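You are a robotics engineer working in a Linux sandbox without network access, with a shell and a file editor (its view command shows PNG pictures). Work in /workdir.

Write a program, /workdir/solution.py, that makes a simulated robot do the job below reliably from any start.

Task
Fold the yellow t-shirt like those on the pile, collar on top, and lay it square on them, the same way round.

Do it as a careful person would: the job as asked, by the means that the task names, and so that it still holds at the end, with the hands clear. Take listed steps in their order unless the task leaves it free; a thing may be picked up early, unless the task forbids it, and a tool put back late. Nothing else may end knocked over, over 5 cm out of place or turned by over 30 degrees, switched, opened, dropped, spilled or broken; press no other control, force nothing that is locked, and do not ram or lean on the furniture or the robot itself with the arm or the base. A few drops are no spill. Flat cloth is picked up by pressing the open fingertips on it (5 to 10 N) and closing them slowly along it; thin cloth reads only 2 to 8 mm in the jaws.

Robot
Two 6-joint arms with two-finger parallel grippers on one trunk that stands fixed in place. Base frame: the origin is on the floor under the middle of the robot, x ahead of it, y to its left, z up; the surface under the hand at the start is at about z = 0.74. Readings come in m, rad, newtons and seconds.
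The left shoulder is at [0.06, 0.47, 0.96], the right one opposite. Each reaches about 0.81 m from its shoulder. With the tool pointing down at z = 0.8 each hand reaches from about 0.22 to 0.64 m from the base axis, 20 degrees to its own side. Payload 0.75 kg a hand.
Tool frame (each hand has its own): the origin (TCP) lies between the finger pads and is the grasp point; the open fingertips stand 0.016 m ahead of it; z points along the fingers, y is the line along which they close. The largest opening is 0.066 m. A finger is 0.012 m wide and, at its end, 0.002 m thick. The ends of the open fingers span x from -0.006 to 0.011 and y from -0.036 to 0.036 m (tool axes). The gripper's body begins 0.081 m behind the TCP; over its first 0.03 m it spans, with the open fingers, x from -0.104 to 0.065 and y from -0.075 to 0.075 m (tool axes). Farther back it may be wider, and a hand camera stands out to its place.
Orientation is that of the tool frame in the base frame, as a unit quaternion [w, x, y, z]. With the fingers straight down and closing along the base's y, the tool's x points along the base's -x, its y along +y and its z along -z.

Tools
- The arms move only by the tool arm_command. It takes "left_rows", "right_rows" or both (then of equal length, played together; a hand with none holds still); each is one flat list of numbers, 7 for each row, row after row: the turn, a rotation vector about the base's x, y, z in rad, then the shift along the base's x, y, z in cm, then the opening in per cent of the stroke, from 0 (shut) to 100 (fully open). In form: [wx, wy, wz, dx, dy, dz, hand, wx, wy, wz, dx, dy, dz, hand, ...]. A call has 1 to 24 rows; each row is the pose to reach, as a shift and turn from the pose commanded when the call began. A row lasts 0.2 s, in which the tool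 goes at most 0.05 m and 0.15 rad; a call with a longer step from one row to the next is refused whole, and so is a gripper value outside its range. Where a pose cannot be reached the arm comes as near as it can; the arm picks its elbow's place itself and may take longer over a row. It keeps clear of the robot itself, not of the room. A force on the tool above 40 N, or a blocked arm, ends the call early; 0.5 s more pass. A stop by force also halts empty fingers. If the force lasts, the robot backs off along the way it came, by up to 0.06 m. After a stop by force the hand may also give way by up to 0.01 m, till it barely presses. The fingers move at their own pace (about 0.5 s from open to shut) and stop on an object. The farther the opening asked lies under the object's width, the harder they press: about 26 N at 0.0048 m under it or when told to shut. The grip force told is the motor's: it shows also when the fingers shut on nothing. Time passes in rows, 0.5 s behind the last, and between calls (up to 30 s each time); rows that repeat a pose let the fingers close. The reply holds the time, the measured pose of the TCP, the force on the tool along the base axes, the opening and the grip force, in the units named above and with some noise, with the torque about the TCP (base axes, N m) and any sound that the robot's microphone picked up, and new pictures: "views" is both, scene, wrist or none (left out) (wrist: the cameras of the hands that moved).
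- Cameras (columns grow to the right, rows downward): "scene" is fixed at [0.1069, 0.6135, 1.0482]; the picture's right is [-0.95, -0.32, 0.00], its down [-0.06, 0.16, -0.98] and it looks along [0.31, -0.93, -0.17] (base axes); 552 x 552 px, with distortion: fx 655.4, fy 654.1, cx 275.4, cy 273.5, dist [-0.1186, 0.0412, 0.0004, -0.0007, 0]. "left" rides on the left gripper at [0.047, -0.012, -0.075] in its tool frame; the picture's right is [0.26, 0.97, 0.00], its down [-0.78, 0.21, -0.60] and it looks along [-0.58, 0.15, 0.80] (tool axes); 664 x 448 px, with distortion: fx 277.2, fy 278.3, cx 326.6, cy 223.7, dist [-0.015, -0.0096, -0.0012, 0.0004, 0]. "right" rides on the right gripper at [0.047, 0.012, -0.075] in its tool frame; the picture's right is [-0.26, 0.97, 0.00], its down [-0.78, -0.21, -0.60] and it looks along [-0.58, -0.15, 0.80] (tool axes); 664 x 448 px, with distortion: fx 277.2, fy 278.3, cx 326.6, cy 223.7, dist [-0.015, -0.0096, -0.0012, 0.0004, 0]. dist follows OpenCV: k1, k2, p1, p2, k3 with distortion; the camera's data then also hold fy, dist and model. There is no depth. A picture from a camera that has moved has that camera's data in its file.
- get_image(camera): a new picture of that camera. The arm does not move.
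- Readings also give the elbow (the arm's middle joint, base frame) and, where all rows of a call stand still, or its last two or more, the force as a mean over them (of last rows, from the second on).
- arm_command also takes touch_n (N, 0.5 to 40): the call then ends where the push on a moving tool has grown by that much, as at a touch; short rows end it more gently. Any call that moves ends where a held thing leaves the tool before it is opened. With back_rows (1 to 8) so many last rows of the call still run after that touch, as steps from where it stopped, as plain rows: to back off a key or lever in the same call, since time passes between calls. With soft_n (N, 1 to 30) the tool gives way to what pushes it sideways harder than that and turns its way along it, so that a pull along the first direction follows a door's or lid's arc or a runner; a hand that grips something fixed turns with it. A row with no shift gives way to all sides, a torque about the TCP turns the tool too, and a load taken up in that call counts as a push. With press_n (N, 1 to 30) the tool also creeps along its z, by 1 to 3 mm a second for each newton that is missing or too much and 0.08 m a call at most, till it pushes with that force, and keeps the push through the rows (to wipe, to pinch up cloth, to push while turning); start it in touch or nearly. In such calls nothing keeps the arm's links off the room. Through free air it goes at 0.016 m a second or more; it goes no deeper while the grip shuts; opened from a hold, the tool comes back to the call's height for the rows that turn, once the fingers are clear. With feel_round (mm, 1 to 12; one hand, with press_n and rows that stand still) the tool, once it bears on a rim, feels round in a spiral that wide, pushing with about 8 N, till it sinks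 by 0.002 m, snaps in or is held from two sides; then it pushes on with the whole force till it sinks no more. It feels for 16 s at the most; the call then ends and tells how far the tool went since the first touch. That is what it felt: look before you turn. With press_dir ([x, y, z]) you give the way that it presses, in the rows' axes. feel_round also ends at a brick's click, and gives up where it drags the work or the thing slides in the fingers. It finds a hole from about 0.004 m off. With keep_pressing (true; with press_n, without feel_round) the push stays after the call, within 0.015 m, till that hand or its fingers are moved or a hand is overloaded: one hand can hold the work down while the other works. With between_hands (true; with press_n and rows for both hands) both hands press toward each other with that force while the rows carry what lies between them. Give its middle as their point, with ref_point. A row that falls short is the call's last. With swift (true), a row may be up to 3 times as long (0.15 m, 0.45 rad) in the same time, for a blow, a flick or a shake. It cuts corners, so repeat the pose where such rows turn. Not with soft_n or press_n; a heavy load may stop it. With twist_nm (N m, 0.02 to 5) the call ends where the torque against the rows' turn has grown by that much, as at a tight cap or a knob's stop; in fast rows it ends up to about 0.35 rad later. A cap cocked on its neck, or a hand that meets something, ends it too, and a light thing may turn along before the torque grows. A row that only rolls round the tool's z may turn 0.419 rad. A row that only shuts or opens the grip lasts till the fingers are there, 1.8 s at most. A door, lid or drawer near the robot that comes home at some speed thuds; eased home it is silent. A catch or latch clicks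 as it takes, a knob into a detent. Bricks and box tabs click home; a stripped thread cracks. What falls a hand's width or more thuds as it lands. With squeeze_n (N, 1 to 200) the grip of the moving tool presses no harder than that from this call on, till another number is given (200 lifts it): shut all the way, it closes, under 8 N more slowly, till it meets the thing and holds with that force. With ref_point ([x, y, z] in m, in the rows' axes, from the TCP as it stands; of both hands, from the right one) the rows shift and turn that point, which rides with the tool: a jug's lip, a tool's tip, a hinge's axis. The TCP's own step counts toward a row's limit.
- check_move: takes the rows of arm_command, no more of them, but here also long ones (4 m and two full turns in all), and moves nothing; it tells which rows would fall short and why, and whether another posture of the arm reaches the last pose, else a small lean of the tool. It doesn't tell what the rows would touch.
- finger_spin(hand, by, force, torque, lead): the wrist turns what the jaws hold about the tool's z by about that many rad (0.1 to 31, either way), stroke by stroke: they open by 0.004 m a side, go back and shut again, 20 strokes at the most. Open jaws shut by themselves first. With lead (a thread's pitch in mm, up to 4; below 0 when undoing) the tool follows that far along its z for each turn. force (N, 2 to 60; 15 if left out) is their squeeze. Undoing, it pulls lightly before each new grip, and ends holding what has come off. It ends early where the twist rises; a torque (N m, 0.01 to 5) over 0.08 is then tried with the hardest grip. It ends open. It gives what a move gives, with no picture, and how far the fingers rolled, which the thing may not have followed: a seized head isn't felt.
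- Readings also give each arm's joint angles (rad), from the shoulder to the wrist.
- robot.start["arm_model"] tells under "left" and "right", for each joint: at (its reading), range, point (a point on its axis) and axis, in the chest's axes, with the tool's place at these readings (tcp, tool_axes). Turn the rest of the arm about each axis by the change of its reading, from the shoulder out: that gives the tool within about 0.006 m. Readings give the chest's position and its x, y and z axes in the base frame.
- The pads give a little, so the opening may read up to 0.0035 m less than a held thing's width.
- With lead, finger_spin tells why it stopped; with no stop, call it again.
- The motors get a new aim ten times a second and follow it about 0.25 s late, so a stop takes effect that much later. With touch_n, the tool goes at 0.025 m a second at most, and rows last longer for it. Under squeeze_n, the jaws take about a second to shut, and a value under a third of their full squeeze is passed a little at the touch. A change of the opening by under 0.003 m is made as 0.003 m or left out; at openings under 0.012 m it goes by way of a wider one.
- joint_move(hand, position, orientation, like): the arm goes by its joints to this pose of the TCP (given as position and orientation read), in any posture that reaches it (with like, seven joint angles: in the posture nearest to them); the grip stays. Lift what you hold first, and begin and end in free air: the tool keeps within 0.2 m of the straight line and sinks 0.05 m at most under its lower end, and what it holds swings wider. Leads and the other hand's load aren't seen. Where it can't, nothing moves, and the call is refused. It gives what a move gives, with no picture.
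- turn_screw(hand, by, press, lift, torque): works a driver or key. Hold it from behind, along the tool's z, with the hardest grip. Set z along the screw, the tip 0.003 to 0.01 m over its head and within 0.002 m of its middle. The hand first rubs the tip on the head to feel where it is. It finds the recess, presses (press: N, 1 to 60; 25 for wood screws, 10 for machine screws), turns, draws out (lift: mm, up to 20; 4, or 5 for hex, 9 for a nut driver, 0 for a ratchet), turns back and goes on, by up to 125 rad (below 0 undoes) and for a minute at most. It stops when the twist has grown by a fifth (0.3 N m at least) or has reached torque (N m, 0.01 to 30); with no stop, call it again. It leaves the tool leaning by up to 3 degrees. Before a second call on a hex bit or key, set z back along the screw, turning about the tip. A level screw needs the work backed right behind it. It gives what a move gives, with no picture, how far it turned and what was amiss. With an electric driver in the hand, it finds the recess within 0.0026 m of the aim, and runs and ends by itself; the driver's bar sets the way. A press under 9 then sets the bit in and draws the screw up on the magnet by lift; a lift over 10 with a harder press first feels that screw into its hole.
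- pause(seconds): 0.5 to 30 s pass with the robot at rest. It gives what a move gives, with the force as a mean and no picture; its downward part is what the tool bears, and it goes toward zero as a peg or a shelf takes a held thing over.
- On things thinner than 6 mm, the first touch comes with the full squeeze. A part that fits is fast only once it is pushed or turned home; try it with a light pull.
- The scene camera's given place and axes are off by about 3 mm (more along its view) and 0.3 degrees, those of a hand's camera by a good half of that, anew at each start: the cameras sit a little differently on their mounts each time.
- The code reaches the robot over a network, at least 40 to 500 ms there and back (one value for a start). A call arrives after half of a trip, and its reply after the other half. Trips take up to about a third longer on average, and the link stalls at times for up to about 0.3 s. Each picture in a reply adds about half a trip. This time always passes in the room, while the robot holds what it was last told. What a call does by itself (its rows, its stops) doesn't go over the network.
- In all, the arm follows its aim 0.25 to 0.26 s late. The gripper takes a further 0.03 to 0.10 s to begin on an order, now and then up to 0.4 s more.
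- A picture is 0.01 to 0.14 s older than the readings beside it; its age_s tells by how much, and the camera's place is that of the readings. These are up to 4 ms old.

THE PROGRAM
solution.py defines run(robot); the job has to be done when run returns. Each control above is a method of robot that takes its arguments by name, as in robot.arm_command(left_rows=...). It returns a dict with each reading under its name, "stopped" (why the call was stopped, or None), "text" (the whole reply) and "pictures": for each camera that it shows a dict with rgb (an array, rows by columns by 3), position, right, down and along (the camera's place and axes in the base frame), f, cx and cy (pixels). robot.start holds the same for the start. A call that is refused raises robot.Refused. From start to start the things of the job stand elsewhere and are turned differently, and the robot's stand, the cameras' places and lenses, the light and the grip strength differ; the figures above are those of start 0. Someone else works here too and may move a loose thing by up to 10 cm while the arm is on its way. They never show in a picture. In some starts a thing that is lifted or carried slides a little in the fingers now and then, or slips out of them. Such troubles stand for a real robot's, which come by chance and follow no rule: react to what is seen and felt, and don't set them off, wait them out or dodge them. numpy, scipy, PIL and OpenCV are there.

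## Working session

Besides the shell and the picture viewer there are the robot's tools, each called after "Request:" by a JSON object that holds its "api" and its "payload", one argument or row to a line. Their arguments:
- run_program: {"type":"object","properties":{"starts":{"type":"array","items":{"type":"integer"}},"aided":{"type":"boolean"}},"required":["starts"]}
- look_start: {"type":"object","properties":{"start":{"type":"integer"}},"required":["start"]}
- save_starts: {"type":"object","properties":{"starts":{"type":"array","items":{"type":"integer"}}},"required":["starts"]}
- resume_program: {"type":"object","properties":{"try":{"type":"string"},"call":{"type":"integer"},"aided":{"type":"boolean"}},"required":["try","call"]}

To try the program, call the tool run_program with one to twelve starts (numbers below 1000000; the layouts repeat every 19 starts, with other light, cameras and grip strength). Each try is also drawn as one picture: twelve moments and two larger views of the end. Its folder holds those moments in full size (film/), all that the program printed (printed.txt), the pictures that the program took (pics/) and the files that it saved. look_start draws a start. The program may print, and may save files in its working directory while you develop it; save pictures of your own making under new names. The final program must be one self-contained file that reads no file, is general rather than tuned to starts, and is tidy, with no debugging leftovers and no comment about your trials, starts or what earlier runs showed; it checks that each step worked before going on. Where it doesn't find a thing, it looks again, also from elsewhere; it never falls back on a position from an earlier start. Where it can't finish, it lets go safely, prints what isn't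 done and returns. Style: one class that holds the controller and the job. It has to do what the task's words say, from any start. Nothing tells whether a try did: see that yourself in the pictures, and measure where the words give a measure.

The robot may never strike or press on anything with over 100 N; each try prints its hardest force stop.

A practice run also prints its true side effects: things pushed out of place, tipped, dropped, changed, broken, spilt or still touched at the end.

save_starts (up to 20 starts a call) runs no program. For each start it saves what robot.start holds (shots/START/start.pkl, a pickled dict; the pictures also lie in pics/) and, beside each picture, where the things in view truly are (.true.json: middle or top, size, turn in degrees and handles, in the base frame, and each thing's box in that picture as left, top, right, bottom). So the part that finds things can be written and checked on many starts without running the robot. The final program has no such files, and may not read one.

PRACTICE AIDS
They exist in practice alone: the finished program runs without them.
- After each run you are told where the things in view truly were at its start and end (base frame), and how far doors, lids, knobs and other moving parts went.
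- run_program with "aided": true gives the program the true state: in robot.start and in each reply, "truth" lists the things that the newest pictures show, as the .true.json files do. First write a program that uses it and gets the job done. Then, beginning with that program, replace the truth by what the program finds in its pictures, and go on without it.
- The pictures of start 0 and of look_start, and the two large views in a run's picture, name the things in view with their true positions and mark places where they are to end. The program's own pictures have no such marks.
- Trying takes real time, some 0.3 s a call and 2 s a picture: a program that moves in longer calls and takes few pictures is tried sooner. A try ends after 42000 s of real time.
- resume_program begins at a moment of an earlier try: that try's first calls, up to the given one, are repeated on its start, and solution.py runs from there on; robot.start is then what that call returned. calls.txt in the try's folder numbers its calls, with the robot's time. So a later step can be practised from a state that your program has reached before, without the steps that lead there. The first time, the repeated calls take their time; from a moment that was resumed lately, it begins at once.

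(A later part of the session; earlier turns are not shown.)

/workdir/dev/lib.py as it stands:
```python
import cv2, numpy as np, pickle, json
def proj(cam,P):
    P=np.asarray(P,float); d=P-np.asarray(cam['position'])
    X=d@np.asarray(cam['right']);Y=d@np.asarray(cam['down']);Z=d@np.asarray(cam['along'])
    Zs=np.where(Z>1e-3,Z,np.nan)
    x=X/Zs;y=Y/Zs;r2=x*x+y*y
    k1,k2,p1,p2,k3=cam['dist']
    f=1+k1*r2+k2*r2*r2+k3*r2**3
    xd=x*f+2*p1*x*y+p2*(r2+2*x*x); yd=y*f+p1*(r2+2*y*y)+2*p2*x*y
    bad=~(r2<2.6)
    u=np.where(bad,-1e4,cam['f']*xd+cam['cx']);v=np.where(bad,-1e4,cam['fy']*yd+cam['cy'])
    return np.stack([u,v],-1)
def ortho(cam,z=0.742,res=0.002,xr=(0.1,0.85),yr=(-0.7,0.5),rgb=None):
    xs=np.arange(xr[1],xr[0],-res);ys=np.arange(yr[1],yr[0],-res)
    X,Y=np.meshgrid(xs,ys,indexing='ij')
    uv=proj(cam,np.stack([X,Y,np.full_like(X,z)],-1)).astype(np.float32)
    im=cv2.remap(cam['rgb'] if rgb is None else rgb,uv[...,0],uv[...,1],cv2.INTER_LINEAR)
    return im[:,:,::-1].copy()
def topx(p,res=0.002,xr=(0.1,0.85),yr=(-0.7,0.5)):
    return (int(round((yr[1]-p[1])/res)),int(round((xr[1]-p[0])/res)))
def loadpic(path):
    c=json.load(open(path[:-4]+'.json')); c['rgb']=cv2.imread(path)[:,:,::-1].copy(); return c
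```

```bash
cd /workdir; sed -n 420,840p dev/core.py; cat dev/wrap.py
```

```text
        off = np.abs(misses(values))[usable(values)]
        return np.sum(off < 2) / max(np.sum(off < 15), 1)

    def fit_frame(self, views, frame, side=0):
        """Fits the flat outline, or only one side of it, to the views. Gives the frame and the share that fits."""
        sights = [(self.camera(view), self.edge_rays(view)) for view in views]
        spread = np.array([0.03, 0.03, 5])

        def found(values, outside=0):
            each = [self.off_outline(camera, rays[outside], self.table, frame + values * spread, self.shape)
                    for camera, rays in sights]
            return [np.concatenate(part) for part in zip(*each)]

        def usable(values):
            off, points = found(values)
            return (found(values, 1)[0] - off > 0.4) & (points[:, 1] * side >= -0.03)

        values = self.robust_fit(lambda v: found(v)[0], usable, lambda v: v, 3, (15, 10, 8, 6, 4, 3, 2, 2))
        off = np.abs(found(values)[0])[usable(values)]
        return frame + values * spread, np.sum(off < 2.5) / max(np.sum(off < 15), 30)

    def survey(self, height=0.004, printed=False, name="table"):
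        """Looks at the shirt from above and keeps the map of where it lies."""
        for offset in ((0, 0), (-0.04, -0.04), (-0.04, 0.04)):
            views = self.look(name, offset)
            pieces = [self.filled(hull(outline) if printed else outline)
                      for outline in self.patches(self.cloth_map(views, height)[0])]
            shares = [(piece & self.cloth).sum() for piece in pieces]
            if any(shares):
                self.cloth = pieces[int(np.argmax(shares))]
                return views
        raise Trouble("the shirt isn't to be seen on the table")

    def cloth_points(self):
        return to_frame(self.frame, np.argwhere(self.cloth) * self.CELL + self.MAP_CORNER)

    @staticmethod
    def span(points, axis, at):
        """The ends of a cut through the points where one coordinate has this value."""
        cut = points[np.abs(points[:, axis] - at) < 0.008, 1 - axis]
        if len(cut) < 50:
            raise Trouble("the shirt hasn't the shape that it should have by now")
        return np.percentile(cut, [0.2, 99.8])

    def fit_band(self):
        """Sets the frame to the near end and middle line of the folded shirt. Gives its length and widths."""
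        for _ in range(2):
            points = self.cloth_points()
            near, far = np.percentile(points[:, 0], [0.2, 99.8])
            stations = np.linspace(near + 0.03, far - 0.05, 7)
            sides = np.array([self.span(points, 0, u) for u in stations])
            slope, offset = np.polyfit(stations, sides.mean(1), 1)
            start = np.median([self.span(points, 1, offset + slope * near + v)[0] for v in (-0.05, -0.025, 0, 0.025, 0.05)])
            self.frame = np.r_[to_table(self.frame, [start, offset + slope * start]),
                               self.frame[2] + np.degrees(np.arctan(slope))]
        return far - start, sides[:, 1] - sides[:, 0]

    def still_there(self, view, height):
        """Whether the cloth round the fingers lies as the last survey saw it."""
        cloth, seen = self.cloth_map([view], height)
        near = np.zeros(self.MAP_SHAPE, np.uint8)
        cv2.circle(near, np.round((view.tcp[:2] - self.MAP_CORNER) / self.CELL).astype(int)[::-1].tolist(), 70, 1, -1)
        inside, outside = (cv2.distanceTransform(area.astype(np.uint8), cv2.DIST_L2, 3) * self.CELL > 0.015
                           for area in (self.cloth, ~self.cloth))
        wrong = ((cloth & outside) | (~cloth & inside)) & seen & (near > 0)
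        return wrong.sum() * self.CELL ** 2 < 0.0006

    def pile_area(self, view, height):
        """Where the view shows a second piece of cloth, with any print on it, and whether it shows all of it."""
        cloth, seen = self.cloth_map([view], height)
        shirt = cv2.dilate(self.cloth.astype(np.uint8), np.ones((21, 21), np.uint8)) > 0
        for outline in self.patches(cloth & ~shirt):
            area = self.filled(hull(outline))
            if 0.02 < area.sum() * self.CELL ** 2 < 0.1:
                return area, seen[cv2.dilate(area.astype(np.uint8), np.ones((9, 9), np.uint8)) > 0].all()
        return None, False

    def pile_height(self, views, area):
        """The height at which the views show the same pattern on the pile's top, and how alike they show it."""
        top = cv2.erode(area.astype(np.uint8), np.ones((31, 31), np.uint8)) > 0
        heights, likeness = np.arange(0.008, 0.12, 0.003), []
        for height in heights:
            common = top & np.all([self.from_above(view, view.free, height) > 0.99 for view in views], axis=0)
            greys = [cv2.GaussianBlur(self.from_above(view, view.grey, height), (0, 0), 2)[common] for view in views]
            likeness.append(np.corrcoef(greys)[0, 1] if common.sum() > top.sum() / 3 else 0)
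        return heights[np.argmax(likeness)], max(likeness)

    def measure_pile(self, area, height):
        """The pile's frame (its middle, and the bearing of its collars) and size."""
        cells = np.argwhere(area) * self.CELL + self.MAP_CORNER
        middle, size, angle = cv2.minAreaRect(cells.astype(np.float32) * 1000)
        frame = np.r_[np.array(middle) / 1000, angle + (90 if size[1] > size[0] else 0)]
        along = to_frame(frame, cells)[:, 0]
        if np.sum(along > along.max() - 0.012) > np.sum(along < along.min() + 0.012):
            frame[2] += 180
        frame[2] = (frame[2] + 180) % 360 - 180
        points = to_frame(frame, cells)
        stations = np.linspace(-0.3, 0.25, 6) * max(size) / 1000
        sides = np.array([self.span(points, 0, u) for u in stations])
        slope, offset = np.polyfit(stations, sides.mean(1), 1)
        ends = self.span(points, 1, offset)
        return SimpleNamespace(frame=np.r_[to_table(frame, [ends.mean(), offset]), frame[2] + np.degrees(np.arctan(slope))],
                               length=ends[1] - ends[0], width=np.median(sides[:, 1] - sides[:, 0]), height=height, area=area)

    def find_pile(self, views):
        area, whole = self.pile_area(views[1], 0.03)
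        if area is None:
            return None
        height, likeness = self.pile_height(views, area)
        area, whole = self.pile_area(views[1], height - 0.008)
        pile = self.measure_pile(area, height)
        pile.whole, pile.likeness = whole, likeness
        return pile

    # ------------------------------------------------------------------ handling cloth

    def press(self, paths, force, rows, hold=0):
        self.move(paths, rows=rows, hold=hold, press_n=force, press_dir=[0, 0, -1])

    def pinch(self, grips, thickness):
        """Pinches up the cloth's edge: one finger rests on the cloth and the other slides in from the table."""
        def half_gap(grip):
            """From the resting fingertip to the middle between the open ones."""
            axis = grip.rotation[:, 1]
            return axis * np.sign(axis[:2] @ grip.outward) * grip.opening / 200 * self.STROKE

        def over(grip, height):
            reach = half_gap(grip)
            return self.above(grip.anchor + reach[:2], height + abs(reach[2]), grip.rotation), grip.rotation, grip.opening

        self.move({hand: [over(grip, 0.06)] for hand, grip in grips.items()}, hold=1, views="wrist")
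        if not all(self.still_there(self.take(hand), thickness / 2) for hand in grips):
            self.note("moved", pic=False)
        for _ in range(3):
            self.settle({hand: [over(grip, 0.013)] for hand, grip in grips.items()}, step=0.025)
            self.press({hand: [(None, None, None)] for hand in grips}, 7, rows=6)
            self.press({hand: [(self.aim[hand][0] - half_gap(grip), None, 0)] for hand, grip in grips.items()}, 7, rows=7, hold=1)
            self.note("pinch", [self.reading[hand + "_grip_width"] for hand in grips])
            grips = {hand: grip for hand, grip in grips.items() if not self.holds(hand)}
            if not grips:
                return True
            for grip in grips.values():
                grip.anchor = grip.anchor + grip.deeper
            self.move({hand: [(self.aim[hand][0] + 0.02 * UP, None, grip.opening), over(grip, 0.045)]
                       for hand, grip in grips.items()}, rows=2)
        return False

    def note(self, *what):
        pass

    def holds(self, hand):
        return self.reading[hand + "_grip_width"] > 0.0008

    def arc(self, hand, start, end, top, last, turned, count):
        """Waypoints that carry a pinched edge over in a bow; turned gives the orientation along it."""
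        return [self.pose(hand, start + part * (end - start), 0.002 + top * np.sin(np.pi * part) + last * part, turned(part), 0)
                for part in np.linspace(0, 1, count + 1)[1:]]

    def let_go(self, ways):
        """Opens the hands and takes them along steps (shift in the shirt's frame, rise, opening) from where they are."""
        paths = {}
        for hand, way in ways.items():
            position, rotation, _ = self.aim[hand]
            tips = position + self.TIP * rotation[:, 2]
            paths[hand] = [self.pose(hand, to_table(np.r_[tips[:2], self.frame[2]], (u, v)), tips[2] - self.table + rise, rotation, opening)
                           for u, v, rise, opening in way]
        self.move(paths, step=0.03)

    # ------------------------------------------------------------------ the job

    def find_shirt_and_pile(self):
        views = [self.take(hand) for hand in HANDS] + self.look("near")
        pile_views, table_views = self.look("pile"), self.look("table")
        frame, shape, cover = self.rough_frame(table_views)
        share = self.calibrate(views + pile_views + table_views, frame, shape)
        self.cloth = self.filled(to_table(self.frame, self.outline(self.shape)))
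        self.pile = self.find_pile(pile_views)
        self.note("cal", [cover, share, self.table, *self.frame], "pile", [*self.pile.frame, self.pile.length, self.pile.width, self.pile.height])
        self.pile.width, self.pile.length = 0.189, 0.229

    def slide_to_work_place(self):
        """Draws the flat shirt to where both hands reach its corners clear of the robot's body."""
        length, self.WORK_PLACE = self.shape[self.NECK, 0], np.array([self.P["place"], 0.0, 0.0])
        spots = {hand: np.array([0.8 * length, SIDE[hand] * 0.78 * self.shape[self.HEM, 1]]) for hand in HANDS}
        starts = {hand: to_table(self.frame, spot) for hand, spot in spots.items()}
        ends = {hand: to_table(self.WORK_PLACE, spot) for hand, spot in spots.items()}
        turned = {hand: self.pose(hand, ends[hand], 0.02, down(0), 0)[1] for hand in HANDS}
        self.move({hand: [self.pose(hand, starts[hand], 0.07, turned[hand], 0)] for hand in HANDS})
        self.settle({hand: [self.pose(hand, starts[hand], 0.012, turned[hand], 0)] for hand in HANDS}, step=0.03)
        self.press({hand: [(None, None, None)] for hand in HANDS}, 4, rows=4)
        self.press({hand: [(self.aim[hand][0] + np.r_[1.1 * (ends[hand] - starts[hand]), 0], None, None)] for hand in HANDS},
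                   4, rows=5, hold=1)
        self.let_go({hand: [(0, 0, 0.03, 0), (-0.03, 0.03 * SIDE[hand], 0.09, 50)] for hand in HANDS})
        self.frame, share = self.fit_frame(self.survey(), self.WORK_PLACE)
        self.note("slid", [*self.frame, share])

    def fold_side(self, near, lines):
        """The near hand takes the cuff and the far hand the hem's corner, and they fold that side in.

        lines: how far from the middle the fold is to lie at the hem and at the sleeve."""
        far, side, angle, P = OTHER[near], SIDE[near], self.frame[2], self.P
        low, high = self.shape[[self.CUFF_LOW, self.CUFF_HIGH]] * [1, side]
        slant = bearing(high - low)
        outward = heading(slant + 90 * side)
        cuff = (low + high) / 2 - P["cuff_bite"] * outward
        corner = np.array([P["corner_u"], side * (self.shape[self.HEM, 1] - P["corner_v"])])
        cuff_at, corner_at = to_table(self.frame, [cuff, corner])
        yaw, across = angle + side * (90 - P["corner_dir"]), heading(angle + 180 - side * P["corner_dir"])
        corner_turn = self.level(far, corner_at + across * P["corner_gap"] / 200 * self.STROKE, yaw)
        grips = {near: SimpleNamespace(anchor=cuff_at, outward=heading(angle + slant + 90 * side), opening=60,
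                                       rotation=self.level(near, cuff_at, angle + slant),
                                       deeper=-0.008 * heading(angle + slant + 90 * side)),
                 far: SimpleNamespace(anchor=corner_at, outward=across, opening=P["corner_gap"], rotation=corner_turn,
                                      deeper=0.007 * heading(angle - 45 * side))}
        self.move({near: [self.pose(near, cuff_at, 0.14, down(angle + slant), 60)],
                   far: [self.pose(far, to_table(self.frame, (0.045, 0.05 * side)), 0.14, down(yaw), P["corner_gap"])]})
        if not self.pinch(grips, 0.003):
            raise Trouble("no grip")
        corner_flap, cuff_flap = np.abs([corner[1], cuff[1]]) - lines - P["bulge"]
        cuff_at, corner_at, inward = self.tips(near), self.tips(far), heading(angle - 90 * side)
        cuff_to = cuff_at + inward * (2 * cuff_flap + P["cuff_over"])
        corner_to = corner_at + inward * (2 * corner_flap + P["corner_over"])
        leans = turn_between(down(yaw), corner_turn), turn_between(np.eye(3), tilt(P["corner_lean"], angle + 90 * side))
        paths = {near: self.arc(near, cuff_at, cuff_to, P["cuff_top"] * cuff_flap, P["cuff_end"],
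                                lambda part: down(angle + slant * (1 - 2 * part)), 6),
                 far: self.arc(far, corner_at, corner_to, P["corner_top"] * corner_flap, P["corner_end"],
                               lambda part: turn(leans[0] + part * (leans[1] - leans[0])) @ down(yaw - side * part * P["corner_turn"]), 6)}
        self.move(paths, step=0.028)
        self.settle({hand: [(None, None, None)] for hand in HANDS})
        self.note("down", [self.reading[hand + "_grip_width"] for hand in (near, far)], pic=False)
        a, b, o = P["cuff_sweep"] * side, P["corner_sweep"] * side, P["corner_open"]
        self.let_go({near: [(0, 0, 0.002, 35), (-0.002, -0.004 * side, 0.004, 45), (-0.012, -a, 0.01, 45),
                            (-0.02, -a, 0.04, 45), (-0.06, 0.035 * side, 0.1, 60)],
                     far: [(0, 0, 0.002, 25), (0, -0.2 * b, 0.004, o), (-0.006, -b, 0.01, o),
                           (-0.006, -1.2 * b, 0.04, o), (0.02, -0.08 * side, 0.1, 60)]})

    def fold_sides(self):
        half, P = self.P["half"], self.P
        self.fold_side("right", np.array([half, half]))
        self.frame, share = self.fit_frame(self.survey(), self.frame, SIDE["left"])
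        points = self.cloth_points()
        creases = np.array([-self.span(points, 0, u)[0] for u in (0.04, 0.17, 0.32)])
        self.note("side1", [*self.frame, share], "crease", creases)
        self.fold_side("left", half - 0.003 + np.clip((0.083 - creases[[0, 2]]) / 2, -0.005, 0.005))
        self.survey()
        before = self.frame
        points = self.cloth_points()
        self.note("crease", [self.span(points, 0, u)[1] for u in (0.04, 0.17, 0.32)])
        length, widths = self.fit_band()
        self.note("side2", [*self.frame, length], "widths", widths)
        self.packet = SimpleNamespace(length=length, width=np.median(widths), middle=to_table(self.frame, (length / 2, 0)))

    def fold_hem(self):
        """Both hands take the hem near the strip's corners, lift it, which draws the collar nearer, and lay it on the collar."""
        P, angle, points, length = self.P, self.frame[2], self.cloth_points(), self.shape[self.NECK, 0]
        right, left = self.span(points, 0, 0.03)
        spread = max((left - right) / 2 - P["hem_in"], 0.055)
        grips, spots = {}, {}

        def turned(hand, lean):
            return tilt(lean, angle) @ tilt(20, angle - 90 * SIDE[hand]) @ down(angle + 90 * SIDE[hand])

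        for hand in HANDS:
            v = (left + right) / 2 + SIDE[hand] * spread
            spots[hand] = np.array([self.span(points, 1, v)[0] + P["hem_bite"], v])
            grips[hand] = SimpleNamespace(anchor=to_table(self.frame, spots[hand]), outward=-heading(angle), opening=P["hem_gap"],
                                          rotation=turned(hand, P["hem_tilt"]), deeper=0.008 * heading(angle))
        self.move({hand: [self.pose(hand, to_table(self.frame, spots[hand] + [0.02, 0.07 * SIDE[hand]]), 0.15, grip.rotation, 66)]
                   for hand, grip in grips.items()})
        if not self.pinch(grips, 0.01):
            raise Trouble("no grip")
        spread += P["hem_taut"]

        def both(u, v, height, lean):
            return {hand: self.pose(hand, to_table(self.frame, (u, v + SIDE[hand] * spread)), height, turned(hand, lean), 0) for hand in HANDS}

        def follow(steps, **options):
            self.move({hand: [step[hand] for step in steps] for hand in HANDS}, step=0.032, **options)

        follow([both(P["hem_bite"], 0, 0.06, 10), both(0.01, 0, P["hem_lift"], 18)], hold=1, views="wrist")
        cloth = self.cloth_map([self.take(hand) for hand in HANDS], 0.004)[0]
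        points = to_frame(self.frame, np.argwhere(self.filled(self.patches(cloth)[0])) * self.CELL + self.MAP_CORNER)
        collar = np.percentile(points[np.abs(points[:, 1]) < 0.1, 0], 99.8)
        middle = self.span(points, 0, collar - 0.06).mean()
        self.note("hem", [collar, middle], [self.reading[hand + "_grip_width"] for hand in HANDS])
        fold, end = collar - length / 2 + 0.01, collar - P["hem_bite"] + P["hem_over"]
        first = fold - 0.35 * (0.175 - P["hem_top"])
        steps = [both(first + (end - first) * np.sin(part * np.pi / 2), middle * (1 + part) / 2,
                      P["hem_end"] * part + min(P["hem_top"], P["hem_lift"]) * np.cos(part * np.pi / 2), P["hem_lean"] * part)
                 for part in np.linspace(0, 1, 6)]
        follow(steps)
        self.settle({hand: [(None, None, None)] for hand in HANDS})
        self.note("down", [self.reading[hand + "_grip_width"] for hand in HANDS])
        a = P["hem_sweep"]
        self.let_go({hand: [(0, 0, 0.002, 35), (0.3 * a, 0.002 * s, 0.004, 45), (a, 0.006 * s, 0.012, 45), (a, 0.02 * s, 0.04, 45), (-0.05, 0.1 * s, 0.1, 60)]
                     for hand, s in SIDE.items()})
        self.measure_packet("packet")

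    def measure_packet(self, tag, height=0.011):
        self.survey(height, printed=height > 0.005, name="pile" if self.frame[1] < -0.08 else "table")
        length, widths = self.fit_band()
        self.note(tag, [*self.frame, length], "widths", widths[::2])
        self.packet = SimpleNamespace(length=length, width=np.median(widths), middle=to_table(self.frame, (length / 2, 0)))

    def expect(self, middle, angle):
        self.frame = np.r_[middle - heading(angle) * self.packet.length / 2, angle]
        self.cloth = self.filled(to_table(np.r_[middle, angle], 0.1 * np.array([[1, 1], [1, -1], [-1, -1], [-1, 1]])))

    def flip(self):
        P, angle, points, length = self.P, self.frame[2], self.cloth_points(), self.packet.length
        right, left = self.span(points, 0, 0.03)
        spread = max((left - right) / 2 - P["flip_in"], 0.055)
        grips, spots = {}, {}

        def turned(hand, lean):
            return tilt(lean, angle) @ tilt(20, angle - 90 * SIDE[hand]) @ down(angle + 90 * SIDE[hand])

        for hand in HANDS:
            v = (left + right) / 2 + SIDE[hand] * spread
            spots[hand] = np.array([self.span(points, 1, v)[0] + P["flip_bite"], v])
            grips[hand] = SimpleNamespace(anchor=to_table(self.frame, spots[hand]), outward=-heading(angle), opening=P["flip_gap"],
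                                          rotation=turned(hand, 8), deeper=0.008 * heading(angle))
        self.move({hand: [self.pose(hand, to_table(self.frame, spots[hand] + [0.02, 0.07 * SIDE[hand]]), 0.15, grip.rotation, 66)]
                   for hand, grip in grips.items()})
        if not self.pinch(grips, 0.02):
            raise Trouble("no grip")
        spread += P["hem_taut"]

        def both(u, height, lean):
            return {hand: self.pose(hand, to_table(self.frame, (u, SIDE[hand] * spread)), height, turned(hand, lean), 0) for hand in HANDS}

        def follow(steps, **options):
            self.move({hand: [step[hand] for step in steps] for hand in HANDS}, step=0.032, **options)

        follow([both(0.035, 0.06, 8), both(0.04, 0.15, 10), both(0.05, length - 0.005, 8), both(0.07, length - 0.005, 5)])
        self.note("flip1", [self.reading[hand + "_grip_width"] for hand in HANDS])
        follow([both(0.12, 0.16, 0), both(0.18, 0.105, -3), both(0.23, 0.06, -6), both(0.26, P["flip_end"], -10)])
        self.settle({hand: [(None, None, None)] for hand in HANDS})
        self.note("flip2")
        a = P["hem_sweep"]
        self.let_go({hand: [(0, 0, 0.002, 35), (0.3 * a, 0.002 * s, 0.004, 45), (a, 0.006 * s, 0.012, 45), (a, 0.02 * s, 0.04, 45), (-0.05, 0.1 * s, 0.1, 60)]
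                     for hand, s in SIDE.items()})
        self.expect(to_table(self.frame, (0.17, 0)), angle)
        self.measure_packet("flipped")

    def shove(self, hand, way, yaw, height):
        """way: places of the middle, and how far it has turned there."""
        start, angle, s = self.packet.middle, self.frame[2], SIDE[hand]

        def at(place, by, height):
            rotation = self.level(hand, place, yaw + by)
            return self.above(place, height, rotation), rotation, 100

        self.move({hand: [self.pose(hand, start + [0, 0.08 * s], 0.22, down(yaw / 2), 100), at(start, 0, 0.07)]})
        self.settle({hand: [at(start, 0, height + 0.007)]}, step=0.025)
        self.press({hand: [(None, None, None)]}, 3, rows=4)
        low = self.aim[hand][0][2] + self.TIP * self.aim[hand][1][2, 2] - self.table
        self.move({hand: [at(place, by, low) for place, by in way]}, step=0.03, hold=1, press_n=3, press_dir=[0, 0, -1])
        self.note("shoved")
        to, by = way[-1]
        self.settle({hand: [at(to, by, 0.07), self.pose(hand, to + [-0.02, 0.07 * s], 0.2, down((yaw + by) / 2), 100)]})
        self.expect(to, (angle + by + 90) % 180 - 90)
        self.measure_packet("spun", height)

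    def spin(self):
        by, pivot = -self.frame[2] - 185, np.array([0.40, -0.05])
        self.shove("right", [(pivot, by / 6), (pivot, by / 2), (pivot, by * 5 / 6), (np.array([0.395, 0.0]), by)], 90, 0.011)

    def spin_strip(self):
        by, pivot = -self.frame[2] - 186, np.array([0.445, 0.075])
        self.shove("left", [(pivot, by / 12), (pivot, by / 2), (pivot, by * 11 / 12), (np.array([0.485, 0.01]), by)], self.P["spin_yaw"], 0.004)

    def take_edge(self, side):
        hand, P, angle = "right", self.P, self.frame[2]
        u = self.packet.length / 2 + P["edge_u"]
        edge = self.span(self.cloth_points(), 0, u)[(side + 1) // 2]
        anchor = to_table(self.frame, (u, edge - side * P["edge_bite"]))
        grip = SimpleNamespace(anchor=anchor, outward=heading(angle + 90 * side), opening=P["edge_gap"],
                               rotation=tilt(P["edge_tilt"], angle - 90 * side) @ self.level(hand, anchor, angle), deeper=-0.008 * heading(angle + 90 * side))
        self.move({hand: [self.pose(hand, anchor, 0.16, down(angle), 88)], "left": [self.view_pose("pile", "left")]})
        if not self.pinch({hand: grip}, 0.03):
            raise Trouble("no grip")
        return to_frame(self.pile.frame, self.tips(hand))

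    def over_pile(self, steps, tag):
        hand, pile = "right", self.pile
        self.move({hand: [self.pose(hand, to_table(pile.frame, (u, v)), height, down(pile.frame[2]), 0) for u, v, height in steps],
                   "left": [(None, None, None)] * len(steps)}, step=0.025, views="wrist")
        self.note(tag, [self.reading[hand + "_grip_width"]])

    def put_down(self):
        hand, P, pile = "right", self.P, self.pile
        end, u, a = -self.packet.width / 2 + P["drag_in"], P["edge_u"], P["drag_sweep"]
        self.over_pile([(u, end + 0.05, max(P["drag_high"], pile.height + 0.045)), (u, end, pile.height + P["drag_end"])], "lay3")
        self.settle({hand: [(None, None, None)]})
        self.frame = pile.frame
        self.let_go({hand: [(0, 0, 0.001, 35), (0, -0.3 * a, 0.002, 45), (0, -a, 0.008, 45), (0, -a, 0.04, 45), (0, 0, 0.14, 100)]})
        self.look("pile")
        self.note("end")

    def drag(self):
        P, high = self.P, self.P["drag_high"]
        u, v = self.take_edge(-1)
        self.over_pile([(u, v - 0.015, 0.045), (P["edge_u"] * 0.5 + u / 2, (v + 0.11) / 2, high), (P["edge_u"], 0.11, high)], "lay1")
        self.over_pile([(P["edge_u"], 0.03, high)], "lay2")
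        self.put_down()

    def run(self):
        self.find_shirt_and_pile()
        self.slide_to_work_place()
        self.fold_sides()
        for step in self.P["steps"]:
            getattr(self, step)()


def run(robot):
    ShirtFolder(robot).run()


# ---------------------------------------------------------------- development wrapper
import pickle, traceback, time
KEYS={0: (0.107, 0.614), 1: (0.326, 0.615), 2: (-0.348, 0.745), 3: (-0.11, -0.5), 4: (0.443, 0.549), 5: (0.638, 0.561), 6: (0.454, 0.603), 7: (0.632, 0.513), 8: (-0.036, 0.477), 9: (0.522, 0.59), 10: (-0.146, 0.452), 11: (-0.134, -0.488), 12: (0.57, 0.553), 13: (0.16, 0.6), 14: (0.444, 0.567), 15: (0.404, 0.638), 16: (0.534, 0.583), 17: (-0.15, -0.505), 18: (-0.066, 0.49)}
class Dev(ShirtFolder):
    def __init__(s, robot):
        super().__init__(robot); s.log=[('start',robot.start,{})]; s.tr=open('trace.txt','w'); s.nt=open('notes.txt','w'); s.count={}; s.t0=time.time()
        p=robot.start['pictures']['scene']['position'][:2]
        s.key=min(KEYS,key=lambda k:np.linalg.norm(np.array(KEYS[k])-p))
        s.P={**s.P,**OVER.get('all',{}),**OVER.get(s.key,{})}
    def state(s):
        return dict(errors=dict(s.errors),table=s.table,frame=s.frame,shape=s.shape,aim=dict(s.aim),sent=dict(s.sent),pile=None if s.pile is None else {k:v for k,v in vars(s.pile).items() if k!='area'})
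    def send(s, batch, options):
        try: return super().send(batch, options)
        finally:
            r=s.reading; t=f"t={r['time']} real={time.time()-s.t0:.0f} rows={len(next(iter(batch.values())))} {options} stop={r.get('stopped')}"
            for h in batch:
                p,R=s.true_pose(h); t+=f"\n   {h[0]} tip={(p+s.TIP*R[:,2]-s.table*UP).round(3)} aim-p={((s.aim[h][0]-p)*1000).round(0)} dR={np.degrees(turn_between(R,s.aim[h][1])).round(0)} F={r[h+'_contact_force']} w={r[h+'_grip_width']}"
            odd=[l for l in r.get('text','').split('\n') if not l.startswith(('left_','right_','chest','time','left joints','right joints'))]
            s.tr.write(t+(f"\n   TEXT {odd}" if odd else '')+'\n'); s.tr.flush()
            rep=dict(r)
            if 'views' not in options: rep['pictures']={}
            rep.pop('arm_model',None); s.log.append(('call',rep,s.state()))
    def note(s, tag, *what, pic=True):
        s.count[tag]=s.count.get(tag,0)+1; tag+=str(s.count[tag]) if s.count[tag]>1 or tag in('pinch','down','up') else ''
        fmt=lambda w: w if isinstance(w,str) else str(np.round(np.array(w,float),4 if tag.startswith(('pinch','down','carr','lay')) else 3).tolist()).replace(' ','')
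        line=f"{tag} t={s.reading['time']:.0f} "+' '.join(map(fmt,what)); s.nt.write(line+'\n'); s.nt.flush(); s.tr.write('== '+line+'\n')
        rep=dict(s.reading); rep.pop('arm_model',None); last=[x[1]['pictures'] for x in s.log if x[1].get('pictures') and x[0]=='call'][-1:]
        rep['pictures']=dict(last[0]) if last else {}
        if pic: rep['pictures'].update(s.robot.get_image(camera='scene')['pictures'])
        s.log.append((tag,rep,s.state()))
def run(robot):
    d=Dev(robot)
    try: d.run()
    except Trouble as e: d.nt.write(f'TROUBLE {e}\n')
    except Exception: print(traceback.format_exc()[-200:]); d.nt.write(traceback.format_exc())
    finally: pickle.dump(d.log,open('log.pkl','wb')); d.nt.close(); d.tr.close()
```

```bash
cd /workdir; diff dev/core_014.py dev/core.py; cat dev/mock.sh; cat dev/cal_view.py
```

```text
87c87
<     P = dict(place=0.268, bulge=0.003, cuff_bite=0.032, cuff_top=0.75, cuff_end=0.03, cuff_over=-0.008, cuff_sweep=0.025,
---
>     P = dict(place=0.276, bulge=0.003, cuff_bite=0.032, cuff_top=0.75, cuff_end=0.03, cuff_over=-0.008, cuff_sweep=0.025,
90,92c90,92
<              hem_bite=0.022, hem_gap=62, hem_in=0.018, hem_tilt=7, hem_lift=0.24, hem_taut=0.004, hem_end=0.035, hem_over=-0.005, hem_lean=-10, hem_sweep=0.015,
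<              steps=("flip", "spin", "drag"), flip_bite=0.024, flip_gap=70, flip_in=0.022, flip_end=0.035,
<              edge_bite=0.03, edge_gap=80, edge_tilt=8, edge_u=0.003, drag_high=0.08, drag_end=0.025, drag_in=0.015, drag_sweep=0.015, roll_top=0.12,
---
>              hem_bite=0.022, hem_gap=62, hem_in=0.018, hem_tilt=7, hem_lift=0.24, hem_taut=0.004, hem_end=0.035, hem_over=-0.016, hem_lean=-10, hem_sweep=0.015,
>              steps=("fold_hem", "spin", "flip", "drag"), spin_yaw=90, half=0.096, hem_top=0.175, flip_bite=0.034, flip_gap=80, flip_in=0.025, flip_end=0.035,
>              edge_bite=0.04, edge_gap=92, edge_tilt=10, edge_u=0.003, drag_high=0.075, drag_end=0.025, drag_in=0.008, drag_sweep=0.015, roll_top=0.12,
657c657
<         half, P = self.pile.width / 2, self.P
---
>         half, P = self.P["half"], self.P
663c663
<         self.fold_side("left", half + np.clip((half - creases[[0, 2]]) / 2, -0.008, 0.008))
---
>         self.fold_side("left", half - 0.003 + np.clip((0.083 - creases[[0, 2]]) / 2, -0.005, 0.005))
670,671c670
<         if widths[0] < 0.16:
<             raise Trouble("narrow")
---
>         self.packet = SimpleNamespace(length=length, width=np.median(widths), middle=to_table(self.frame, (length / 2, 0)))
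707,708c706,708
<         steps = [both(fold + (end - fold) * np.sin(part * np.pi / 2), middle * (1 + part) / 2,
<                       P["hem_end"] * part + min(0.175, P["hem_lift"]) * np.cos(part * np.pi / 2), P["hem_lean"] * part)
---
>         first = fold - 0.35 * (0.175 - P["hem_top"])
>         steps = [both(first + (end - first) * np.sin(part * np.pi / 2), middle * (1 + part) / 2,
>                       P["hem_end"] * part + min(P["hem_top"], P["hem_lift"]) * np.cos(part * np.pi / 2), P["hem_lean"] * part)
718,719c718,719
<     def measure_packet(self, tag):
<         self.survey(0.013, printed=True, name="pile" if self.frame[1] < -0.08 else "table")
---
>     def measure_packet(self, tag, height=0.011):
>         self.survey(height, printed=height > 0.005, name="pile" if self.frame[1] < -0.08 else "table")
754c754
<         follow([both(0.03, 0.06, 8), both(0.02, 0.17, 10), both(-0.04, length + 0.025, 15), both(-0.07, length + 0.02, 15)], hold=2)
---
>         follow([both(0.035, 0.06, 8), both(0.04, 0.15, 10), both(0.05, length - 0.005, 8), both(0.07, length - 0.005, 5)])
756c756
<         follow([both(-0.03, length - 0.02, 10), both(0.05, 0.13, 0), both(0.13, 0.07, -5), both(0.165, P["flip_end"], -10)])
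---
>         follow([both(0.12, 0.16, 0), both(0.18, 0.105, -3), both(0.23, 0.06, -6), both(0.26, P["flip_end"], -10)])
762c762
<         self.expect(to_table(self.frame, (0.07, 0)), angle)
---
>         self.expect(to_table(self.frame, (0.17, 0)), angle)
765,770c765,774
<     def shove(self, to, by, yaw):
<         hand, start, angle = "right", self.packet.middle, self.frame[2]
<         at = lambda part, height: (self.above(start + part * (to - start), height, rotation(part)), rotation(part), 100)
<         rotation = lambda part: self.level(hand, start + part * (to - start), yaw + part * by)
<         self.move({hand: [self.pose(hand, start - [0, 0.08], 0.22, down(yaw / 2), 100), at(0, 0.07)]})
<         self.settle({hand: [at(0, 0.018)]}, step=0.025)
---
>     def shove(self, hand, way, yaw, height):
>         """way: places of the middle, and how far it has turned there."""
>         start, angle, s = self.packet.middle, self.frame[2], SIDE[hand]
> 
>         def at(place, by, height):
>             rotation = self.level(hand, place, yaw + by)
>             return self.above(place, height, rotation), rotation, 100
> 
>         self.move({hand: [self.pose(hand, start + [0, 0.08 * s], 0.22, down(yaw / 2), 100), at(start, 0, 0.07)]})
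>         self.settle({hand: [at(start, 0, height + 0.007)]}, step=0.025)
772,773c776,777
<         height = self.aim[hand][0][2] + self.TIP * self.aim[hand][1][2, 2] - self.table
<         self.move({hand: [at(part, height) for part in (0.25, 0.5, 0.75, 1)]}, step=0.03, hold=1, press_n=3, press_dir=[0, 0, -1])
---
>         low = self.aim[hand][0][2] + self.TIP * self.aim[hand][1][2, 2] - self.table
>         self.move({hand: [at(place, by, low) for place, by in way]}, step=0.03, hold=1, press_n=3, press_dir=[0, 0, -1])
775c779,780
<         self.settle({hand: [at(1, 0.07), self.pose(hand, to - [0.02, 0.05], 0.2, down((yaw + by) / 2), 100)]})
---
>         to, by = way[-1]
>         self.settle({hand: [at(to, by, 0.07), self.pose(hand, to + [-0.02, 0.07 * s], 0.2, down((yaw + by) / 2), 100)]})
777c782
<         self.measure_packet("spun")
---
>         self.measure_packet("spun", height)
780,781c785,786
<         by = self.pile.frame[2] - self.frame[2] - 180
<         self.shove(np.array([0.39, -0.12]), by, -by / 2)
---
>         by, pivot = -self.frame[2] - 185, np.array([0.40, -0.05])
>         self.shove("right", [(pivot, by / 6), (pivot, by / 2), (pivot, by * 5 / 6), (np.array([0.395, 0.0]), by)], 90, 0.011)
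783,784c788,790
<     def bring(self):
<         self.shove(to_table(self.pile.frame, (0, 0.24)), self.pile.frame[2] - self.frame[2], 0)
---
>     def spin_strip(self):
>         by, pivot = -self.frame[2] - 186, np.array([0.445, 0.075])
>         self.shove("left", [(pivot, by / 12), (pivot, by / 2), (pivot, by * 11 / 12), (np.array([0.485, 0.01]), by)], self.P["spin_yaw"], 0.004)
793c799
<         self.move({hand: [self.pose(hand, anchor, 0.16, down(angle), 88)], "left": [(np.array([0.36, 0.24, 1.02]), tilt(55, -100) @ down(-20), 100)]})
---
>         self.move({hand: [self.pose(hand, anchor, 0.16, down(angle), 88)], "left": [self.view_pose("pile", "left")]})
821,875d826
<     def roll(self):
<         P, top = self.P, self.P["roll_top"]
<         u, v = self.take_edge(1)
<         self.over_pile([(u, v - 0.015, 0.05), (u, v - 0.07, 0.85 * top), (u, v - 0.14, top)], "lay1")
<         self.over_pile([(P["edge_u"], v - 0.22, top + 0.01), (P["edge_u"], 0.03, max(0.75 * top, 0.1))], "lay2")
<         self.put_down()
< 
<     def hang(self):
<         self.lay_on_pile(self.packet.length)
< 
<     def lay_on_pile(self, length):
<         hand, P, angle = "right", self.P, self.frame[2]
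<         views = self.look("pile")
<         pile = self.find_pile(views)
<         self.note("pile", [*pile.frame, pile.length, pile.width, pile.height], pic=False)
<         anchor = to_table(self.frame, (P["fold_at"], 0))
<         grip = SimpleNamespace(anchor=anchor, outward=heading(angle) * (1 if P["fold_tilt"] > 30 else -1), opening=P["fold_gap"],
<                                rotation=tilt(P["fold_tilt"], angle) @ self.level(hand, anchor, angle + 90), deeper=0.008 * heading(angle))
<         watch = lambda x, y, z, lean: (np.array([x, y, z]), tilt(lean, -90) @ down(-90), 100)
<         self.move({hand: [self.pose(hand, anchor - [0.0, 0.08], 0.22, down(angle + 45), 88)], "left": [watch(anchor[0] + 0.1, 0.26, 0.92, 40)]})
<         if not self.pinch({hand: grip}, 0.03):
<             raise Trouble("no grip")
<         top, way = pile.height, pile.frame[2]
<         along = lambda u: to_table(pile.frame, (u, 0))
<         turned = lambda lean: tilt(lean, way) @ down(way - 90)
<         start = to_frame(self.frame, self.tips(hand))[0]
<         still = (None, None, None)
<         rise = lambda height, v: to_table(self.frame, (start + P["peel"] * min(height - 0.02, 0.16), v))
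<         lifted = rise(0.27, -0.04)
<         self.move({hand: [still], "left": [still]}, views="wrist")
<         self.note("hung0")
<         self.move({hand: [self.pose(hand, rise(0.11, 0), 0.11, down(angle + 90), 0)], "left": [still]}, step=0.04, views="wrist")
<         self.note("hung1")
<         self.move({hand: [self.pose(hand, rise(0.19, 0), 0.19, down(angle + 90), 0), self.pose(hand, lifted, 0.27, down(angle + 90), 0)],
<                    "left": [still, still]}, step=0.04, hold=2, views="wrist")
<         self.note("hung2")
<         beyond, end = pile.length / 2 + P["lay_from"], -(length + 0.012) / 2 + P["lay_in"]
<         self.move({hand: [self.pose(hand, (lifted + along(beyond)) / 2, top + 0.26, down((angle + way) / 2), 0),
<                           self.pose(hand, along(beyond), top + 0.25, turned(P["lay_lean"]), 0)],
<                    "left": [still, watch(0.46, 0.0, 0.93, 42)]}, step=0.04, hold=2, views="wrist")
<         self.note("carried", [self.reading[hand + "_grip_width"]])
<         self.move({hand: [self.pose(hand, along(beyond - 0.03), top + P["lay_high"], turned(P["lay_lean"]), 0),
<                           self.pose(hand, along(beyond - 0.11), top + P["lay_high"] - 0.03, turned(P["lay_lean"]), 0)],
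<                    "left": [still, still]}, step=0.03, views="wrist")
<         self.note("lay1")
<         self.move({hand: [self.pose(hand, along(end + 0.04), top + P["lay_end"] + 0.02, turned(P["lay_lean"] / 3), 0),
<                           self.pose(hand, along(end), top + P["lay_end"], turned(0), 0)]}, step=0.025)
<         self.settle({hand: [still], "left": [still]}, views="wrist")
<         self.note("lay2", [self.reading[hand + "_grip_width"]])
<         self.frame, a = pile.frame, P["lay_sweep"]
<         self.let_go({hand: [(0, 0, 0.001, 35), (-0.3 * a, 0, 0.002, 45), (-a, 0, 0.008, 45), (-a, 0, 0.04, 45), (0.03, 0, 0.14, 100)]})
<         self.move({"left": [watch(0.4, 0.22, 1.05, 40)]})
<         self.look("pile")
<         self.note("end")
< 
880d830
<         self.fold_hem()
#!/bin/bash
cd /workdir; export OMP_NUM_THREADS=1; n=$(( ($#+1)/2 )); F="^pinch\|^down\|^lay\|^side\|^crease\|^slid\|^end\|^carried\|^packet\|^pile\|^up\|^cal\|^hung\|^check\|^hem\|^flip\|^shoved"
python3 dev/mock2.py "${@:1:$n}" 2>&1 | grep -v "$F" > /tmp/a.txt & python3 dev/mock2.py "${@:$((n+1))}" 2>&1 | grep -v "$F" > /tmp/b.txt; wait; cat /tmp/a.txt /tmp/b.txt | cut -c1-170 | head -${MAXL:-40}
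"""calibrated top views: cal_view.py runglob H tag:cam:x0,x1,y0,y1[:height] ... [/n]"""
import sys,pickle,glob,re; sys.path.insert(0,'/workdir/dev')
from core import *
from lib import proj
class R: pass
def restore(L,i):
    r=R(); r.start=L[0][1]; f=ShirtFolder(r); tag,rep,st=L[i]; f.reading.update(rep)
    for k in('errors','table','frame','shape'):
        if k in st: setattr(f,k,st[k])
    return f
def runs(g): return sorted([r for x in g.split(',') for r in glob.glob('/workdir/runs/'+x)],key=lambda s:(s[:17],int(re.findall(r'start(\d+)',s)[0])))
def picture(L,i,cam):
    """the newest picture of cam at or before entry i, with the entry that took it"""
    for j in range(i,-1,-1):
        if cam in (L[j][1].get('pictures') or {}) and (cam=='scene' or L[j][0] in('call','start')): return j
if __name__=='__main__':
    H=int(sys.argv[2]); specs=[a for a in sys.argv[3:] if not a.startswith('/')]; per=int(([a[1:] for a in sys.argv[3:] if a.startswith('/')] or [1])[0]); rows=[]
    for r in runs(sys.argv[1]):
        L=pickle.load(open(r+'/log.pkl','rb')); row=[]
        for sp in specs:
            a=sp.split(':'); idx=[i for i,x in enumerate(L) if x[0]==a[0]]; cam=a[1]; box=a[2] if len(a)>2 else ''
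            if box=='pile': p=L[idx[-1] if idx else -1][2]['pile']['frame']; box=f"{p[0]-.17},{p[0]+.17},{p[1]-.15},{p[1]+.15}"
            if box and box[0]!='p': x0,x1,y0,y1=map(float,box.split(',')); W=int(H*(y1-y0)/(x1-x0))
            elif box: l,t,rr,b=map(int,box[1:].split(',')); W=int(H*(rr-l)/(b-t))
            else: W=H if cam=='scene' else int(H*1.48)
            im=np.zeros((H,W,3),np.uint8)
            if idx:
                j=picture(L,idx[-1],cam); c=dict(L[j][1]['pictures'][cam]); im=c['rgb']
                if box and box[0]!='p':
                    f=restore(L,j); f.errors=L[idx[-1]][2]['errors']
                    if cam!='scene': pos,ax=f.camera(f.take(cam)); c.update(position=pos,right=ax[0],down=ax[1],along=ax[2])
                    X,Y=np.meshgrid(np.linspace(x1,x0,2*H),np.linspace(y1,y0,2*W),indexing='ij')
                    uv=proj(c,np.stack([X,Y,np.full_like(X,.74+(float(a[3]) if len(a)>3 else .008))],-1)).astype(np.float32); im=cv2.remap(im,uv[...,0],uv[...,1],cv2.INTER_CUBIC)
                elif box: im=im[t:b,l:rr]
                elif cam!='scene': im=im[::-1,::-1]
                im=cv2.resize(np.ascontiguousarray(im[...,::-1]),(W,H),interpolation=cv2.INTER_AREA if im.shape[0]>H else cv2.INTER_CUBIC)
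                im=np.clip(im*min(2.2,235/max(np.percentile(im[...,2],97),1)),0,255).astype(np.uint8)
            cv2.putText(im,r.split('start')[1]+' '+a[0],(3,12),0,0.42,(255,255,255),1); row.append(im)
        rows.append(np.hstack(row))
    while len(rows)%per: rows.append(np.zeros_like(rows[0]))
    cv2.imwrite('/workdir/dev/s.png',np.vstack([np.hstack(rows[i:i+per]) for i in range(0,len(rows),per)]))
```

```bash
cd /workdir; export OMP_NUM_THREADS=1; python3 dev/cal_view.py '014_start1,014_start5,014_start6,014_start4' 260 side2:left:.23,.73,-.125,.115 packet:left:.30,.62,-.145,.115:.02 flipped:left:.28,.6,-.17,.13:.02 spun:right:.24,.54,-.27,.03:.02 end:right:pile:.055; ls runs/014_start1 runs/014_start1/film; for s in 1 5 6 4; do cat runs/014_start$s/notes.txt; echo; done | cut -c1-160
```

```text
runs/014_start1:
calls.txt
film
film.png
log.pkl
notes.txt
pics
printed.txt
solution.py
trace.txt

runs/014_start1/film:
00_0s.png
01_32s.png
02_44s.png
03_62s.png
04_80s.png
05_93s.png
06_103s.png
07_123s.png
08_140s.png
09_162s.png
10_178s.png
11_193s.png
cal t=11 [0.865,1.0,0.743,0.193,-0.023,-0.093] pile [0.427,-0.445,25.462,0.221,0.181,0.035]
slid t=32 [0.274,-0.005,0.599,1.0]
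pinch1 t=44 [0.0042,0.0026]
down1 t=50 [0.0039,0.0026]
side1 t=56 [0.262,-0.015,0.433,1.0] crease [0.068,0.073,0.08]
pinch2 t=68 [0.0039,0.0031]
down2 t=74 [0.0039,0.0026]
crease t=80 [0.108,0.102,0.103]
side2 t=80 [0.258,-0.001,0.436,0.428] widths [0.186,0.181,0.179,0.179,0.176,0.179,0.181]
pinch3 t=93 [0.0036,0.0049]
hem t=96 [0.304,-0.007] [0.003,0.005]
down3 t=102 [0.0031,0.0047]
packet t=109 [0.35,-0.005,0.894,0.215] widths [0.186,0.195,0.201,0.201]
pinch4 t=123 [0.0065,0.0065]
flip1 t=127 [0.006,0.006]
flip2 t=132 
flipped t=140 [0.323,-0.018,4.579,0.226] widths [0.197,0.213,0.207,0.195]
shoved t=155 
spun t=161 [0.3,-0.179,33.227,0.226] widths [0.197,0.206,0.215,0.211]
pinch5 t=173 [0.0065]
lay1 t=177 [0.0047]
lay2 t=180 [0.0047]
lay3 t=183 [0.0049]
end t=192 

cal t=11 [0.862,1.0,0.741,0.199,-0.022,-0.022] pile [0.363,-0.392,-11.286,0.221,0.18,0.032]
slid t=33 [0.274,-0.006,0.513,1.0]
pinch1 t=45 [0.0035,0.003]
down1 t=51 [0.0035,0.0027]
side1 t=57 [0.265,-0.023,1.853,1.0] crease [0.078,0.08,0.082]
pinch2 t=70 [0.0045,0.003]
down2 t=75 [0.0043,0.0027]
crease t=82 [0.103,0.106,0.102]
side2 t=82 [0.261,-0.011,2.05,0.424] widths [0.181,0.182,0.185,0.182,0.177,0.177,0.18]
pinch3 t=95 [0.0027,0.005]
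hem t=99 [0.299,-0.012] [0.003,0.005]
down3 t=105 [0.0025,0.005]
packet t=112 [0.354,-0.02,3.971,0.209] widths [0.188,0.196,0.203,0.203]
pinch4 t=126 [0.0073,0.008]
flip1 t=130 [0.007,0.008]
flip2 t=135 
flipped t=143 [0.34,-0.038,10.318,0.226] widths [0.205,0.216,0.208,0.199]
shoved t=159 
spun t=166 [0.285,-0.105,-6.427,0.223] widths [0.199,0.209,0.216,0.217]
pinch5 t=178 [0.007]
lay1 t=181 [0.0067]
lay2 t=184 [0.0067]
lay3 t=188 [0.0067]
end t=196 

cal t=11 [0.827,1.0,0.741,0.194,-0.022,-0.045] pile [0.409,-0.397,3.165,0.217,0.18,0.038]
slid t=31 [0.274,-0.011,1.553,1.0]
pinch1 t=44 [0.0043,0.0023]
down1 t=49 [0.0041,0.002]
side1 t=55 [0.269,-0.023,2.729,1.0] crease [0.092,0.086,0.085]
pinch2 t=67 [0.0038,0.0029]
down2 t=72 [0.0035,0.0029]
crease t=78 [0.095,0.092,0.095]
side2 t=78 [0.264,-0.024,4.234,0.427] widths [0.188,0.176,0.177,0.175,0.173,0.175,0.177]
pinch3 t=91 [0.0035,0.0052]
hem t=95 [0.303,-0.001] [0.003,0.005]
down3 t=100 [0.0029,0.0046]
packet t=108 [0.353,-0.026,5.637,0.214] widths [0.184,0.187,0.188,0.186]
pinch4 t=121 [0.0072,0.0064]
flip1 t=125 [0.007,0.005]
flip2 t=130 
flipped t=137 [0.324,-0.041,11.095,0.233] widths [0.202,0.212,0.204,0.191]
shoved t=153 
spun t=159 [0.284,-0.135,8.48,0.223] widths [0.191,0.208,0.221,0.219]
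pinch5 t=171 [0.0072]
lay1 t=174 [0.0026]
lay2 t=176 [0.0026]
lay3 t=179 [0.0026]
end t=188 

cal t=11 [0.87,1.0,0.741,0.198,-0.018,-0.243] pile [0.355,-0.458,2.803,0.22,0.18,0.035]
slid t=32 [0.273,-0.007,1.138,1.0]
pinch1 t=45 [0.0038,0.0035]
down1 t=50 [0.0035,0.0032]
side1 t=56 [0.262,-0.026,2.365,1.0] crease [0.076,0.079,0.081]
pinch2 t=68 [0.0038,0.0032]
down2 t=73 [0.0035,0.0032]
crease t=79 [0.103,0.102,0.099]
side2 t=79 [0.257,-0.015,2.196,0.428] widths [0.183,0.186,0.181,0.177,0.175,0.175,0.178]
pinch3 t=92 [0.0,0.0046]
pinch4 t=100 [0.0055]
hem t=104 [0.297,-0.008] [0.003,0.005]
down3 t=110 [0.0029,0.0046]
packet t=117 [0.351,-0.03,4.604,0.207] widths [0.175,0.182,0.187,0.19]
pinch5 t=130 [0.0087,0.0081]
flip1 t=134 [0.008,0.007]
flip2 t=139 
flipped t=146 [0.331,-0.024,2.503,0.223] widths [0.192,0.196,0.189,0.177]
shoved t=161 
spun t=167 [0.285,-0.125,6.138,0.218] widths [0.171,0.186,0.197,0.205]
pinch6 t=179 [0.0035]
lay1 t=183 [0.0035]
lay2 t=185 [0.0035]
lay3 t=188 [0.0035]
end t=197 
```

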